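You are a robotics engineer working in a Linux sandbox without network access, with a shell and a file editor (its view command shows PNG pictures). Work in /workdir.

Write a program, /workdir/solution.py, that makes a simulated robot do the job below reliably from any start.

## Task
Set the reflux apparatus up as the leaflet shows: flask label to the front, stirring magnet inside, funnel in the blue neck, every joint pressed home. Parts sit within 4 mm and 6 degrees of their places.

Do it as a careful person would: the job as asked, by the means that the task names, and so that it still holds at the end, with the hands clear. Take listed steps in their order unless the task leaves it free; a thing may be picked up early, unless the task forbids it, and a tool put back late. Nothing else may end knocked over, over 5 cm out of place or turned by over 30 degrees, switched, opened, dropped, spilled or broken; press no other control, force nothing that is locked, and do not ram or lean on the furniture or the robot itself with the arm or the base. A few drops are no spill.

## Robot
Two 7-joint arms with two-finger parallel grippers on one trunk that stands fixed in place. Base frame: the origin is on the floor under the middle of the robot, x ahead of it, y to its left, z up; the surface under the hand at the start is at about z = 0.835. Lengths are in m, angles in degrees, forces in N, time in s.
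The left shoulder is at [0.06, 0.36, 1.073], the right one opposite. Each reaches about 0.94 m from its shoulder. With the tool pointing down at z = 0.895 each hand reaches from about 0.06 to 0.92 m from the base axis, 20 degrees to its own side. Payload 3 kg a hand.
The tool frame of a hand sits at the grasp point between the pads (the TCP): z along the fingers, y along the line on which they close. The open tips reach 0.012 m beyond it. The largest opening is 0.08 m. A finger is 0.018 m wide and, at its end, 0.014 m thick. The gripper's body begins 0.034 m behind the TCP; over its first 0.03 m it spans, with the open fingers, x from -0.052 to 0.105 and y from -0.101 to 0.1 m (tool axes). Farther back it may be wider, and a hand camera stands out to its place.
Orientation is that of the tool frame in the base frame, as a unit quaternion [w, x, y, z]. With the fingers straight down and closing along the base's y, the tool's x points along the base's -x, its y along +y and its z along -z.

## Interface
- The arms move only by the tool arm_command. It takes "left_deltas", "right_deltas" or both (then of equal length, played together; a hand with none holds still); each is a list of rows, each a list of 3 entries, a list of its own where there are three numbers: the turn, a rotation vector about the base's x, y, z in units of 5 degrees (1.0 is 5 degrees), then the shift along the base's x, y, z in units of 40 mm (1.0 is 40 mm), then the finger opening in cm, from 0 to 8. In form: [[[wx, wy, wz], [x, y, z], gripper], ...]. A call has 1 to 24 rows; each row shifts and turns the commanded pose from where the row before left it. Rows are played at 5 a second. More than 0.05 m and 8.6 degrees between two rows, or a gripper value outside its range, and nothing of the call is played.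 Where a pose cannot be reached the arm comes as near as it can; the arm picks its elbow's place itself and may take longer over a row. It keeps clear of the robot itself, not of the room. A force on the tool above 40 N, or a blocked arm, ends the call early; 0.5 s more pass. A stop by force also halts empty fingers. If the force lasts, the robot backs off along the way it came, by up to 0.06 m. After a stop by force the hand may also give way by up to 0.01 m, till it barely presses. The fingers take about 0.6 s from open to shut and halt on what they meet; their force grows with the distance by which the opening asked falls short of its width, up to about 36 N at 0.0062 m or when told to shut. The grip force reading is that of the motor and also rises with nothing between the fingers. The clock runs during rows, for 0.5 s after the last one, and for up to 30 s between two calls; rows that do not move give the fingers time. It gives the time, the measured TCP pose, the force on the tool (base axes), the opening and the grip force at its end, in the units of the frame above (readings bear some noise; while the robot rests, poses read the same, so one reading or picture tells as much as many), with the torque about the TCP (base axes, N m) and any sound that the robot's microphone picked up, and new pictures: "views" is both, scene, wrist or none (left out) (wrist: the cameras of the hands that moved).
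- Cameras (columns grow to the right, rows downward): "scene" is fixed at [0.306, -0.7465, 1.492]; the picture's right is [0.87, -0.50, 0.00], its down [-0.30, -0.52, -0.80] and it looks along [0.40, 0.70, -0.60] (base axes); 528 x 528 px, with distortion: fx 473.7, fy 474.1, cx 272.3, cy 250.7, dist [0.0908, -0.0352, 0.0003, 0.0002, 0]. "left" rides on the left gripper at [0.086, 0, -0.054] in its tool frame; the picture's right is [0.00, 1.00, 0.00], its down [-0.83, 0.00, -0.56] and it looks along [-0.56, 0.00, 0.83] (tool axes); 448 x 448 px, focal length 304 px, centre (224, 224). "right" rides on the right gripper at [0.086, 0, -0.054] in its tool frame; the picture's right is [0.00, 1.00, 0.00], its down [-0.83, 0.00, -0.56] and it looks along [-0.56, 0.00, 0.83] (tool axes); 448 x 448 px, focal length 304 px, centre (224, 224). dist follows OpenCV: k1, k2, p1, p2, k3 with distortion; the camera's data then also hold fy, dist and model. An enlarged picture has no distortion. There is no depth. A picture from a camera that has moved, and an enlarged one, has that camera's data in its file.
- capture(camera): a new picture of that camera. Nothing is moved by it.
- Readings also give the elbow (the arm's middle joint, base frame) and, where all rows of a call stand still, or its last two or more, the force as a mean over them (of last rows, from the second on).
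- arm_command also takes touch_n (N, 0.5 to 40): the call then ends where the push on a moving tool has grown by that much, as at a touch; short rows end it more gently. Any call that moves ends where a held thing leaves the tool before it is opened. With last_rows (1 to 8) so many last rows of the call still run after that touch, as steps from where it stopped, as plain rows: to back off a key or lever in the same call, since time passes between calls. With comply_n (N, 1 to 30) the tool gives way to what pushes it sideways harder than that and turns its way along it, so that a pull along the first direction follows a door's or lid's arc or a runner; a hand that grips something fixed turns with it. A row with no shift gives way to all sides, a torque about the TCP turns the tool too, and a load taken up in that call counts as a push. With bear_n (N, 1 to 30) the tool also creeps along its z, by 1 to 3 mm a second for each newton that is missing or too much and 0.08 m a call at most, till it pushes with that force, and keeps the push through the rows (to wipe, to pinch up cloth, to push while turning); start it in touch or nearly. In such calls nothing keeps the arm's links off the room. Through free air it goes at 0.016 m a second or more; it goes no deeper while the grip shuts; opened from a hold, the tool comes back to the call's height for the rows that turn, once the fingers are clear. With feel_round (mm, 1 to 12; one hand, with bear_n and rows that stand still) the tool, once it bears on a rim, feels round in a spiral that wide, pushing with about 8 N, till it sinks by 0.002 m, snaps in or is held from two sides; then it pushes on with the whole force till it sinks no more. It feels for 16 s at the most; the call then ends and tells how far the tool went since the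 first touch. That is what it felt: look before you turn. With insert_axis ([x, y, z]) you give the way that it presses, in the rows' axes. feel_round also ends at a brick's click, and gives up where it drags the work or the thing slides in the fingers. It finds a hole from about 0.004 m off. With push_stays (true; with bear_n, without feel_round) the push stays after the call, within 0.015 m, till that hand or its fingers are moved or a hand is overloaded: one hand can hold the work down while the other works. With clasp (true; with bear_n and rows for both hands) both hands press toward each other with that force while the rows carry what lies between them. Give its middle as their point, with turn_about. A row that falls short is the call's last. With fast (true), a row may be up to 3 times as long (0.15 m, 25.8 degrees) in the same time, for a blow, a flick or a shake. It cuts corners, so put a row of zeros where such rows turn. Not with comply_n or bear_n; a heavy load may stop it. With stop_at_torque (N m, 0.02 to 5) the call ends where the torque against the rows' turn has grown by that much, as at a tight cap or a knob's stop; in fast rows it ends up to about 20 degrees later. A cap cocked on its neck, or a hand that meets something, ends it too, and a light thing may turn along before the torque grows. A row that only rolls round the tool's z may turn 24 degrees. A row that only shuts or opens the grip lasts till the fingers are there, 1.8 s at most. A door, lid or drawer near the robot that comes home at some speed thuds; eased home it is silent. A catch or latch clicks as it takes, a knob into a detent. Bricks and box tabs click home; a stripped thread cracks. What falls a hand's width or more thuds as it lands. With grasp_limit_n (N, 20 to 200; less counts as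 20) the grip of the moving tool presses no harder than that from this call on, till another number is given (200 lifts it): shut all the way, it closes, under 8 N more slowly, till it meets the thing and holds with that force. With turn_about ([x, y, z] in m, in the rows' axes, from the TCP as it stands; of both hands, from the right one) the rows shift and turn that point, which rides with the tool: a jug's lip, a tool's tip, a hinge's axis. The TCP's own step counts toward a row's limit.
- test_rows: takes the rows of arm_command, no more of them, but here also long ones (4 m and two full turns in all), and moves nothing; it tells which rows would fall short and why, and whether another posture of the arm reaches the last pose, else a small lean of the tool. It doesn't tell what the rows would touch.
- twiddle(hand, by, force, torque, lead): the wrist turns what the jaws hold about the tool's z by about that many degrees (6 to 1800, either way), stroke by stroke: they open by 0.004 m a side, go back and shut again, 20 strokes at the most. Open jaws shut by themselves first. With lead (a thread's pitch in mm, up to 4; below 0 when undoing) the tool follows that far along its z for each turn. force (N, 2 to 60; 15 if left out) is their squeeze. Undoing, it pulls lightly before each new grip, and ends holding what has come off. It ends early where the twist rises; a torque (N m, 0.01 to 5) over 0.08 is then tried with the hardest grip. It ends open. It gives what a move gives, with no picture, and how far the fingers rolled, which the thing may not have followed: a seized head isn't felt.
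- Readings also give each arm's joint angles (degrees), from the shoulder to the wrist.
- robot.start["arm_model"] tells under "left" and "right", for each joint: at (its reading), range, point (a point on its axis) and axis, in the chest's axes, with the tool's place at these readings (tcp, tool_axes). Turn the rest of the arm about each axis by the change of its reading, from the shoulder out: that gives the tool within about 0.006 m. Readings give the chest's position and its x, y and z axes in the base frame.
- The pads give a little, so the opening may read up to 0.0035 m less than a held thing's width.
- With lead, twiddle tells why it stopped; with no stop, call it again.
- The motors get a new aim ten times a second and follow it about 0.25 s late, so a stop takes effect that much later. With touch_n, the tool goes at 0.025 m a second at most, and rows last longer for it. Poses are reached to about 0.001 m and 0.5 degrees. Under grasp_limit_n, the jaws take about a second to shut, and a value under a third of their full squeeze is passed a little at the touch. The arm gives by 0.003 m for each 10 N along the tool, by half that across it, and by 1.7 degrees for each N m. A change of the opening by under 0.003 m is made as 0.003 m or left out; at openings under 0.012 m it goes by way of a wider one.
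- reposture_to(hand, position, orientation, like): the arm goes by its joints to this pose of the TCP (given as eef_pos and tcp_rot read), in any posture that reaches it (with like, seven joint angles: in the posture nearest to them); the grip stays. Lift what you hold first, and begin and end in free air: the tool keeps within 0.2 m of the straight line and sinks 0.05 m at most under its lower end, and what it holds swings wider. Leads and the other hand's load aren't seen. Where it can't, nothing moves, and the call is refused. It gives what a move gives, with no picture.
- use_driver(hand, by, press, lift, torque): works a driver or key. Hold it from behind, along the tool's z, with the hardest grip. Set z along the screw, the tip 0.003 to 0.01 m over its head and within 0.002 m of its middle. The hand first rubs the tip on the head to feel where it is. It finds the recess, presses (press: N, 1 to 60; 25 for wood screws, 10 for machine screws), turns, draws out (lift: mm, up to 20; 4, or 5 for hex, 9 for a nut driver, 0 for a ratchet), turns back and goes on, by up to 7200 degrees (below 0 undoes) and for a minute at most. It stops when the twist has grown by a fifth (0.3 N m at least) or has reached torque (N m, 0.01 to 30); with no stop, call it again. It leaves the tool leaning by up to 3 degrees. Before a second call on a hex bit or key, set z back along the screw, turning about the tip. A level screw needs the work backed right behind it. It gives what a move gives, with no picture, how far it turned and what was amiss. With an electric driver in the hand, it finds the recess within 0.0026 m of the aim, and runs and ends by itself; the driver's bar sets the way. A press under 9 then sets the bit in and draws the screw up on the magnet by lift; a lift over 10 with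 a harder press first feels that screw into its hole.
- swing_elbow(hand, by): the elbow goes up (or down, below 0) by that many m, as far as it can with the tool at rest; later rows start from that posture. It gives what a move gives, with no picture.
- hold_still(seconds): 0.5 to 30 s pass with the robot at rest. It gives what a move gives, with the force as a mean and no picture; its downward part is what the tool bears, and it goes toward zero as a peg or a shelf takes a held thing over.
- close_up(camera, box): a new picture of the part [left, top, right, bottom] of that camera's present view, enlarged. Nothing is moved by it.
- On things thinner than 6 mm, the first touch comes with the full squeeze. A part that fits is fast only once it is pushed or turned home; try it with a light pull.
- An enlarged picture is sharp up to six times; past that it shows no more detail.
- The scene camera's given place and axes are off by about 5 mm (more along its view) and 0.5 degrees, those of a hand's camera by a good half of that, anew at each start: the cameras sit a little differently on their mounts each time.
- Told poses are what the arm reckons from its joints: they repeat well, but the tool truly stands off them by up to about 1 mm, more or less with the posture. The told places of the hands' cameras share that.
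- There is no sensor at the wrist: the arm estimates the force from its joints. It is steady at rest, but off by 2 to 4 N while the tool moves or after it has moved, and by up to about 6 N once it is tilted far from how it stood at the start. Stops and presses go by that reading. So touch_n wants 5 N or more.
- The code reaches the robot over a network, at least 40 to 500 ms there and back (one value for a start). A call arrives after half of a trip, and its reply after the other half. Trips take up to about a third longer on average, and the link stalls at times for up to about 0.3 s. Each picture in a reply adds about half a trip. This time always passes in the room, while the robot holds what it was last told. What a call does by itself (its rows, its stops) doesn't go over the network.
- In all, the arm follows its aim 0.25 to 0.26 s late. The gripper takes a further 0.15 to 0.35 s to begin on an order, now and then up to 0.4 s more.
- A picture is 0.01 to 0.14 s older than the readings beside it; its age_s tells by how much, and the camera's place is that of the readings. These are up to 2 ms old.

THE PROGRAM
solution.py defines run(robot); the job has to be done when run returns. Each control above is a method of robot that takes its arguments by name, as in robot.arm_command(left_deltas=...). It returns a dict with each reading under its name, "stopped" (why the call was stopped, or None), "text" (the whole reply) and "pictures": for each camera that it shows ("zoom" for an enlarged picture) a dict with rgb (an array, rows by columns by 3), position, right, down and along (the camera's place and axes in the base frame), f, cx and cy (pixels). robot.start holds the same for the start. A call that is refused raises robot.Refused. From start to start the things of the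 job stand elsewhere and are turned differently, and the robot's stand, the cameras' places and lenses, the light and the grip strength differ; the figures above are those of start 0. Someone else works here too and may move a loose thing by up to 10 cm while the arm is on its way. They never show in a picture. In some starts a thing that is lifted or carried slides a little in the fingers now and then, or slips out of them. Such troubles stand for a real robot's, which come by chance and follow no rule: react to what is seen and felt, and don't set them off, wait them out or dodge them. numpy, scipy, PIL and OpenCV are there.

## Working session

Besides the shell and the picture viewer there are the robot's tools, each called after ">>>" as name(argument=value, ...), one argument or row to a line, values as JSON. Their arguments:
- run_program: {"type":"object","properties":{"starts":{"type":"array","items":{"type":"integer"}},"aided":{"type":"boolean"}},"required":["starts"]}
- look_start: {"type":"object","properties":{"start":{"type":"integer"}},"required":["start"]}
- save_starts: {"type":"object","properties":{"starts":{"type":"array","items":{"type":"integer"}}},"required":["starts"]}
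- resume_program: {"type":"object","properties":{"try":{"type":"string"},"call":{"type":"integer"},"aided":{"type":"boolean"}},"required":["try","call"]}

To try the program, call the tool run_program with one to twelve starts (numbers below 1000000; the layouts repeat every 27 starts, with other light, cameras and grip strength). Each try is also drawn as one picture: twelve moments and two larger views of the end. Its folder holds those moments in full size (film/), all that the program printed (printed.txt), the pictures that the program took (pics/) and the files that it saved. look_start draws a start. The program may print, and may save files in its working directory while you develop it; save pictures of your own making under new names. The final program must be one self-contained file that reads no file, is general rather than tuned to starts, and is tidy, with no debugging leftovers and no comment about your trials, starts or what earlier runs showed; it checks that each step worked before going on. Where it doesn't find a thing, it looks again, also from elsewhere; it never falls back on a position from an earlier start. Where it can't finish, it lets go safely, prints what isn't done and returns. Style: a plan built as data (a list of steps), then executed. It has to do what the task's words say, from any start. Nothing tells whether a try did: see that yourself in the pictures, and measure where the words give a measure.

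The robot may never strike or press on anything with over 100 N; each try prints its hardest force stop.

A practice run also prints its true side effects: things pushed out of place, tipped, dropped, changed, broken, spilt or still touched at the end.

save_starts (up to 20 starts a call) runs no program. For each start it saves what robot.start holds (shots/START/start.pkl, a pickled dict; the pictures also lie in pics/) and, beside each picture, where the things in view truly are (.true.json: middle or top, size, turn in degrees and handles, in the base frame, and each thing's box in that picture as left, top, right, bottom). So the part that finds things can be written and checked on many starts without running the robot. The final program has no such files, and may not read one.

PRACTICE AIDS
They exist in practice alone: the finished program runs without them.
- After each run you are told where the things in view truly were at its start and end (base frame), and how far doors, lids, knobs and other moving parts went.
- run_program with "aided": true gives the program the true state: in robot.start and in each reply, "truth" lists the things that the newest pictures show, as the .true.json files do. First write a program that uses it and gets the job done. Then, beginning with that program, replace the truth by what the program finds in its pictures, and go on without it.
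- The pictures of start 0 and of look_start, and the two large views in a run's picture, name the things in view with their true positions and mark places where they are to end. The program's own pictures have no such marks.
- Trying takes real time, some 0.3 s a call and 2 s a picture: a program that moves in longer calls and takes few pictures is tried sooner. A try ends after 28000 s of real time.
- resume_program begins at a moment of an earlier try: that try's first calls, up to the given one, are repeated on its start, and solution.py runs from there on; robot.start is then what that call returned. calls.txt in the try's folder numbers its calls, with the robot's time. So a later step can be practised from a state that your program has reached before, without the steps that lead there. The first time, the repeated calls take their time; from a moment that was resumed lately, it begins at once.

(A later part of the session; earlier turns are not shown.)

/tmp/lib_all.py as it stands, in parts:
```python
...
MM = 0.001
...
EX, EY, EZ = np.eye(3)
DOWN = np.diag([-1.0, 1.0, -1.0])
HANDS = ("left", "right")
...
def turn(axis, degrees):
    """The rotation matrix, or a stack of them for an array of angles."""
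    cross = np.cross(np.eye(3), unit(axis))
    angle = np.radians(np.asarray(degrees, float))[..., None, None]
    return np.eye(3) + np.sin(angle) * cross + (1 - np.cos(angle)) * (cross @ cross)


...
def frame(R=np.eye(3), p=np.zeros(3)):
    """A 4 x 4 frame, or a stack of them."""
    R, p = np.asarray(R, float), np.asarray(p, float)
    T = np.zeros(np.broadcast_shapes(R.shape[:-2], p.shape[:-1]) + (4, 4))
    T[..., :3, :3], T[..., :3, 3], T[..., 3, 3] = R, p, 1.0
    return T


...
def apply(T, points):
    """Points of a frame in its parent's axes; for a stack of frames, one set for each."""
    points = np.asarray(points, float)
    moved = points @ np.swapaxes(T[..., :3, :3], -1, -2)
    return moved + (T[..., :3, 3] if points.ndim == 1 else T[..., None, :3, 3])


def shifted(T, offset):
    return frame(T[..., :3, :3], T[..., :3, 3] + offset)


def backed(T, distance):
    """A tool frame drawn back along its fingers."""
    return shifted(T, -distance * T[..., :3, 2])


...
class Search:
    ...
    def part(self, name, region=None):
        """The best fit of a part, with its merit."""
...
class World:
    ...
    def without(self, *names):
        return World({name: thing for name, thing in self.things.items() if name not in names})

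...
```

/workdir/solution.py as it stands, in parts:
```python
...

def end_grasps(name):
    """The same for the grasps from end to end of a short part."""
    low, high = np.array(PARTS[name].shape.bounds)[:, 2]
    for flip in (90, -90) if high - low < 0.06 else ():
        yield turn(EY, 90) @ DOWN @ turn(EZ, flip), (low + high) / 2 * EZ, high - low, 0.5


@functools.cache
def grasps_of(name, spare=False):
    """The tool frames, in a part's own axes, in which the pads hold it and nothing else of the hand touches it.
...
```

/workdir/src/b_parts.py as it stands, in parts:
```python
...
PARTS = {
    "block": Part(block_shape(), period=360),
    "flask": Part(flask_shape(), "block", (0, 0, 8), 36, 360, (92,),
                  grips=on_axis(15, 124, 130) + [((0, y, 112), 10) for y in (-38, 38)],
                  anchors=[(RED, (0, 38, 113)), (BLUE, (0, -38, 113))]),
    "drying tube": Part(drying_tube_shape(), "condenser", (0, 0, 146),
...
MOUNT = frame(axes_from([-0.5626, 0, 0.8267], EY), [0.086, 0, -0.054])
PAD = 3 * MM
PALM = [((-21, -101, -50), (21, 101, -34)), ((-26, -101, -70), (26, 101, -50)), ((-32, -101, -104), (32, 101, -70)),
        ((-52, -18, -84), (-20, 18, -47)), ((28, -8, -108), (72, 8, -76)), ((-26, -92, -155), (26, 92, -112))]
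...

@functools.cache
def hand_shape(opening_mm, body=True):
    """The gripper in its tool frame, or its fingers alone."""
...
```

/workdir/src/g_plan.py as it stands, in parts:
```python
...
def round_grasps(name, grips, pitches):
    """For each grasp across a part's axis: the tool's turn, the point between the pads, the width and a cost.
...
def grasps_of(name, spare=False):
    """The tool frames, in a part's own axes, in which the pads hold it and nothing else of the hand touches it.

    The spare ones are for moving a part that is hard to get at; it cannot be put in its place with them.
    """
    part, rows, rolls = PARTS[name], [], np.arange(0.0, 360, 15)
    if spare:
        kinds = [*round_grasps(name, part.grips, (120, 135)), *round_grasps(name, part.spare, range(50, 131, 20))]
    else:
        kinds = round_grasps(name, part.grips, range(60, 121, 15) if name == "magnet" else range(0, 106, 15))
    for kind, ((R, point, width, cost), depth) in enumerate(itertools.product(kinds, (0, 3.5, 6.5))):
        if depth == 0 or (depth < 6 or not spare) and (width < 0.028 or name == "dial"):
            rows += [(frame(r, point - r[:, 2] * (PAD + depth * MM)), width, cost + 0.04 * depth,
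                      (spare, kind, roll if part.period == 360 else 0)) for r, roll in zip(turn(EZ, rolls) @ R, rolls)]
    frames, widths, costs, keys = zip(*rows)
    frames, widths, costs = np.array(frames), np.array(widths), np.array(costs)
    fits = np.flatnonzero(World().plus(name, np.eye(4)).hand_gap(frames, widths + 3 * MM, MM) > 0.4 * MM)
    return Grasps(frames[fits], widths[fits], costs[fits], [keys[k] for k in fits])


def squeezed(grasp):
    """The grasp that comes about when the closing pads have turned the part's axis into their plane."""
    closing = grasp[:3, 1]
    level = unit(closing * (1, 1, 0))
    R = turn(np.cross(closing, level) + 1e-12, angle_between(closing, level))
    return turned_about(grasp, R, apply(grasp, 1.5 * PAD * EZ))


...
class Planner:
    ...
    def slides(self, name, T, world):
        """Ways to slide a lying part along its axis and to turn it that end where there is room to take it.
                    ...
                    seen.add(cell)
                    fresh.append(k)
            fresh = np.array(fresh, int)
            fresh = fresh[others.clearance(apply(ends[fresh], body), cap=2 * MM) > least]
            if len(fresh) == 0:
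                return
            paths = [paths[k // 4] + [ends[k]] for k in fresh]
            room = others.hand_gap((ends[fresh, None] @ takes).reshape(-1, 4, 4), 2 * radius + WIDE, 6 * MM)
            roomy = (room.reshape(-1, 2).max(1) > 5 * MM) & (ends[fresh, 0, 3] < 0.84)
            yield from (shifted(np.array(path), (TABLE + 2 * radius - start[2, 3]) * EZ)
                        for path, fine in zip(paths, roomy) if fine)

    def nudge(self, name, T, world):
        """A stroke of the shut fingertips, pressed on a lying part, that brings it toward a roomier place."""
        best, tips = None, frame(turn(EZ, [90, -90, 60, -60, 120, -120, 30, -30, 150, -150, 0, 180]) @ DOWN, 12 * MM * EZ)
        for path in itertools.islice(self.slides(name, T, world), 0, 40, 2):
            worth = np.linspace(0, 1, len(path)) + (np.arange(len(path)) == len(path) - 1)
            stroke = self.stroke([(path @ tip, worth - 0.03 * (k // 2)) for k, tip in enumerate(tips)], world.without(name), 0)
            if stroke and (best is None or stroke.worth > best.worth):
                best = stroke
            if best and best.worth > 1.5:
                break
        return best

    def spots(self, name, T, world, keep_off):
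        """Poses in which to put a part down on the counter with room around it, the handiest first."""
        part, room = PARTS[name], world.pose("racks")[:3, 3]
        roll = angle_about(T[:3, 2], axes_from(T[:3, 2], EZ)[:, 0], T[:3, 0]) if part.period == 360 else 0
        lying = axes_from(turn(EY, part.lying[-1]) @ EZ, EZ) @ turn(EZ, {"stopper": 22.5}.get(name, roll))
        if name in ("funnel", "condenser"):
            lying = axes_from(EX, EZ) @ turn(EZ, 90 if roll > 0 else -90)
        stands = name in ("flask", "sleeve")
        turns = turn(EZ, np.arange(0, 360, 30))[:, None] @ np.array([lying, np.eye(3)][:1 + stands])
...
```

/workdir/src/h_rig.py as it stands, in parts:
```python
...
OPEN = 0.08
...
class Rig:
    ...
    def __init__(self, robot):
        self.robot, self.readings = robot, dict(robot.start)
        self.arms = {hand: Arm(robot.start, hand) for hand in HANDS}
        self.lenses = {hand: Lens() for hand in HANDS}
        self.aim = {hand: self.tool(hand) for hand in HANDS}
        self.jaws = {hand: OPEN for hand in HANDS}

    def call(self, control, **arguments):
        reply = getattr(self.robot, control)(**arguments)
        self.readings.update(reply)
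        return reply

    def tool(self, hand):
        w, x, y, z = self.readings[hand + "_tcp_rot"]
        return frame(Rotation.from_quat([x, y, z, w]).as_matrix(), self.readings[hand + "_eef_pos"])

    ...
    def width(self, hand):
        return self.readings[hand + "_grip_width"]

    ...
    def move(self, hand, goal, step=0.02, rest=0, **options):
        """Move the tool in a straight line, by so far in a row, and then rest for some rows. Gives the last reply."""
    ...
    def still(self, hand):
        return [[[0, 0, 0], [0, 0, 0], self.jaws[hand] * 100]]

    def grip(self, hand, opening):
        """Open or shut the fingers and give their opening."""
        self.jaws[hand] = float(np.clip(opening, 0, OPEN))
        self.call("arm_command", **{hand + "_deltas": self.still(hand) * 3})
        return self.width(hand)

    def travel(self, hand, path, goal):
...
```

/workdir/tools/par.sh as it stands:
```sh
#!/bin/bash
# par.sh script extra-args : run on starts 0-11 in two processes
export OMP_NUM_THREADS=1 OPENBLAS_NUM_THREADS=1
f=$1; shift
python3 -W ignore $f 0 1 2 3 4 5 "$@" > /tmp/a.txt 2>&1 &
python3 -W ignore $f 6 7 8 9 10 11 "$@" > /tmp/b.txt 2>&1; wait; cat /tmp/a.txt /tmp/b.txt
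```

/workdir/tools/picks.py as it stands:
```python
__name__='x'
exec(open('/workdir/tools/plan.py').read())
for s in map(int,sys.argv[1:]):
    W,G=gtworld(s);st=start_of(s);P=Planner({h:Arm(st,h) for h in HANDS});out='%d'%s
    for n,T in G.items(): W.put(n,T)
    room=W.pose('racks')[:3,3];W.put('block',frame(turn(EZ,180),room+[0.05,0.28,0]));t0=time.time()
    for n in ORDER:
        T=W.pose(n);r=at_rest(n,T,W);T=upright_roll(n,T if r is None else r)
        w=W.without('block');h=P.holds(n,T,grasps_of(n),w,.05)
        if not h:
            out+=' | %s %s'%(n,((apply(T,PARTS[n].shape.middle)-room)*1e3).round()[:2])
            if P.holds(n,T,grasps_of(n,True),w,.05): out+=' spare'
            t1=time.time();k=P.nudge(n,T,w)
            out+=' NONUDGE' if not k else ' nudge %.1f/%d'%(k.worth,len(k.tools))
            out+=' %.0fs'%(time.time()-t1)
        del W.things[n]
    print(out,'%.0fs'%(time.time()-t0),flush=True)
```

View /tmp/m.png

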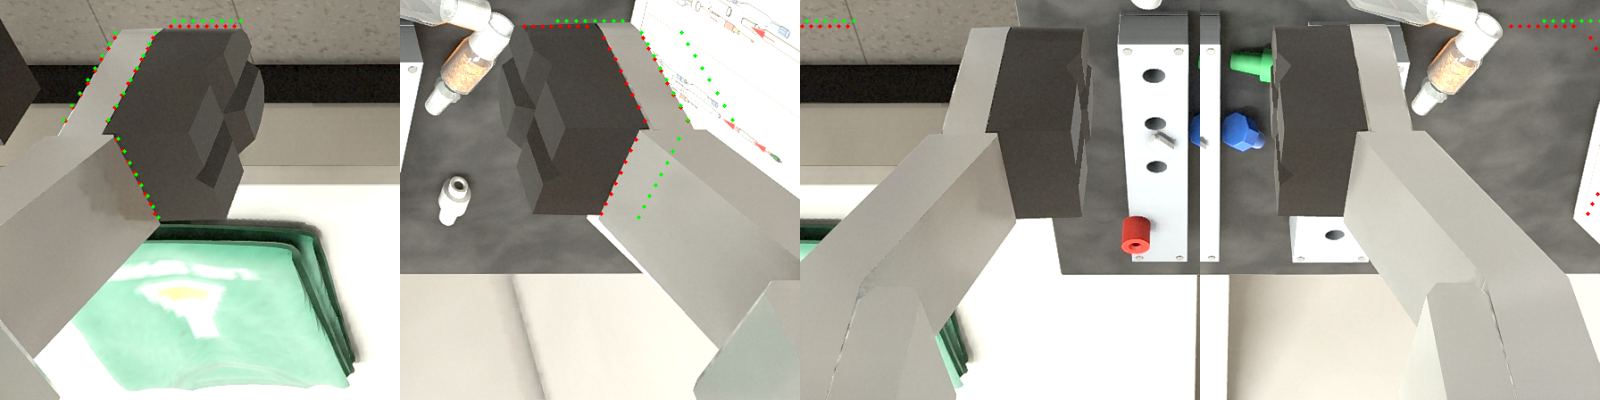

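```bash
cd /workdir; python3 - <<'E'
p='/workdir/src/g_plan.py';s=open(p).read()
s=s.replace('''@functools.cache
def grasps_of''','''def end_grasps(name):
    """The same for the grasps from end to end of a short part."""
    low, high = np.array(PARTS[name].shape.bounds)[:, 2]
    for pitch, flip in itertools.product((90,), (90, -90)) if high - low < 0.06 else ():
        yield turn(EY, pitch) @ DOWN @ turn(EZ, flip), (low + high) / 2 * EZ, high - low, 0.5


@functools.cache
def grasps_of''')
s=s.replace("itertools.product((90,), (90, -90)) if high","(90, -90) if high").replace("for pitch, flip in (90, -90)","for flip in (90, -90)").replace("yield turn(EY, pitch) @ DOWN @ turn(EZ, flip), (low","yield turn(EY, 90) @ DOWN @ turn(EZ, flip), (low")
s=s.replace("*round_grasps(name, part.spare, range(50, 131, 20))]","*round_grasps(name, part.spare, range(50, 131, 20)),\n                 *end_grasps(name)]")
s=s.replace('''    closing = grasp[:3, 1]
''','''    closing = grasp[:3, 1]
    if abs(closing[2]) > 0.9:
        return grasp
''')
a=s.index('    def nudge(self, name');b=s.index('    def spots(')
s=s[:a]+'''    def nudge(self, name, T, world):
        """A stroke of the shut fingertips, pressed on a lying part, that brings it toward a roomier place."""
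        best, spins = None, turn(EZ, [90, -90, 60, -60, 120, -120, 30, -30, 150, -150, 0, 180]) @ DOWN
        paths = list(itertools.islice(self.slides(name, T, world), 0, 30, 3))
        for lean, path in itertools.product((0, 12, 24), paths):
            worth = np.linspace(0, 1, len(path)) + (np.arange(len(path)) == len(path) - 1) - 0.01 * lean
            series = [(backed(frame(turn(EY, -lean) @ path[:, :3, :3] @ spin, path[:, :3, 3]), TIP), worth - 0.03 * (k // 2))
                      for k, spin in enumerate(spins)]
            stroke = self.stroke(series, world.without(name), 0)
            if stroke and (best is None or stroke.worth > best.worth):
                best = stroke
            if best and best.worth > 1.2:
                break
        return best

'''+s[b:]
s=s.replace("ends[fresh, 0, 3] < 0.84","ends[fresh, 0, 3] < 0.82")
open(p,'w').write(s)
p='/workdir/src/b_parts.py';s=open(p).read()
s=s.replace("PAD = 3 * MM\n","PAD, TIP = 3 * MM, 12 * MM\n")
open(p,'w').write(s)

p='/workdir/src/h_rig.py';s=open(p).read()
s=s.replace('''        self.jaws = {hand: OPEN for hand in HANDS}
''','''        self.jaws = {hand: OPEN for hand in HANDS}
        self.heard = ""
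''')
s=s.replace('''        self.readings.update(reply)
''','''        self.readings.update(reply)
        self.heard += str(reply.get("heard") or "")
''')
s=s.replace('''    def grip(self, hand, opening):
        """Open or shut the fingers and give their opening."""
        self.jaws[hand] = float(np.clip(opening, 0, OPEN))
        self.call("arm_command", **{hand + "_deltas": self.still(hand) * 3})
        return self.width(hand)
''','''    def grip(self, hand, opening, **options):
        """Open or shut the fingers and give their opening."""
        self.jaws[hand] = float(np.clip(opening, 0, OPEN))
        self.call("arm_command", **{hand + "_deltas": self.still(hand) * 4}, **options)
        return self.width(hand)

    def trim(self, hand, goal, point):
        """Shift the aim till a point of the tool truly stands where the goal has it."""
        for _ in range(4):
            error = apply(goal, point) - apply(self.tool(hand), point)
            if np.linalg.norm(error) < 0.3 * MM or np.linalg.norm(error) > 4 * MM:
                return
            self.move(hand, shifted(self.aim[hand], 0.8 * error), rest=1)

    def relax(self, hand):
        """Take the load off the tool."""
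        self.move(hand, self.tool(hand), 0.01, rest=1)
''')
open(p,'w').write(s)
E
tools/par.sh tools/picks.py | grep -o '^[0-9]*\| [a-z ]*\[[^]]*\] NONUDGE\|[a-z]* \[[^]]*\] nudge [01]\.[0-9/]*' | tr '\n' ' '
```

```text
0 1 2  dial [214. 686.] NONUDGE  adaptor [163.  60.] NONUDGE 3  dial [150. 551.] NONUDGE adaptor [194. -76.] nudge 1.9/17 stopper [42. 12.] nudge 1.9/6 4  adaptor [161.  77.] NONUDGE 5 6 7 condenser [233.  99.] nudge 1.9/14 8 adaptor [160. -51.] nudge 0.1/3 9 10 dial [227. 590.] nudge 0.4/8 11 
```

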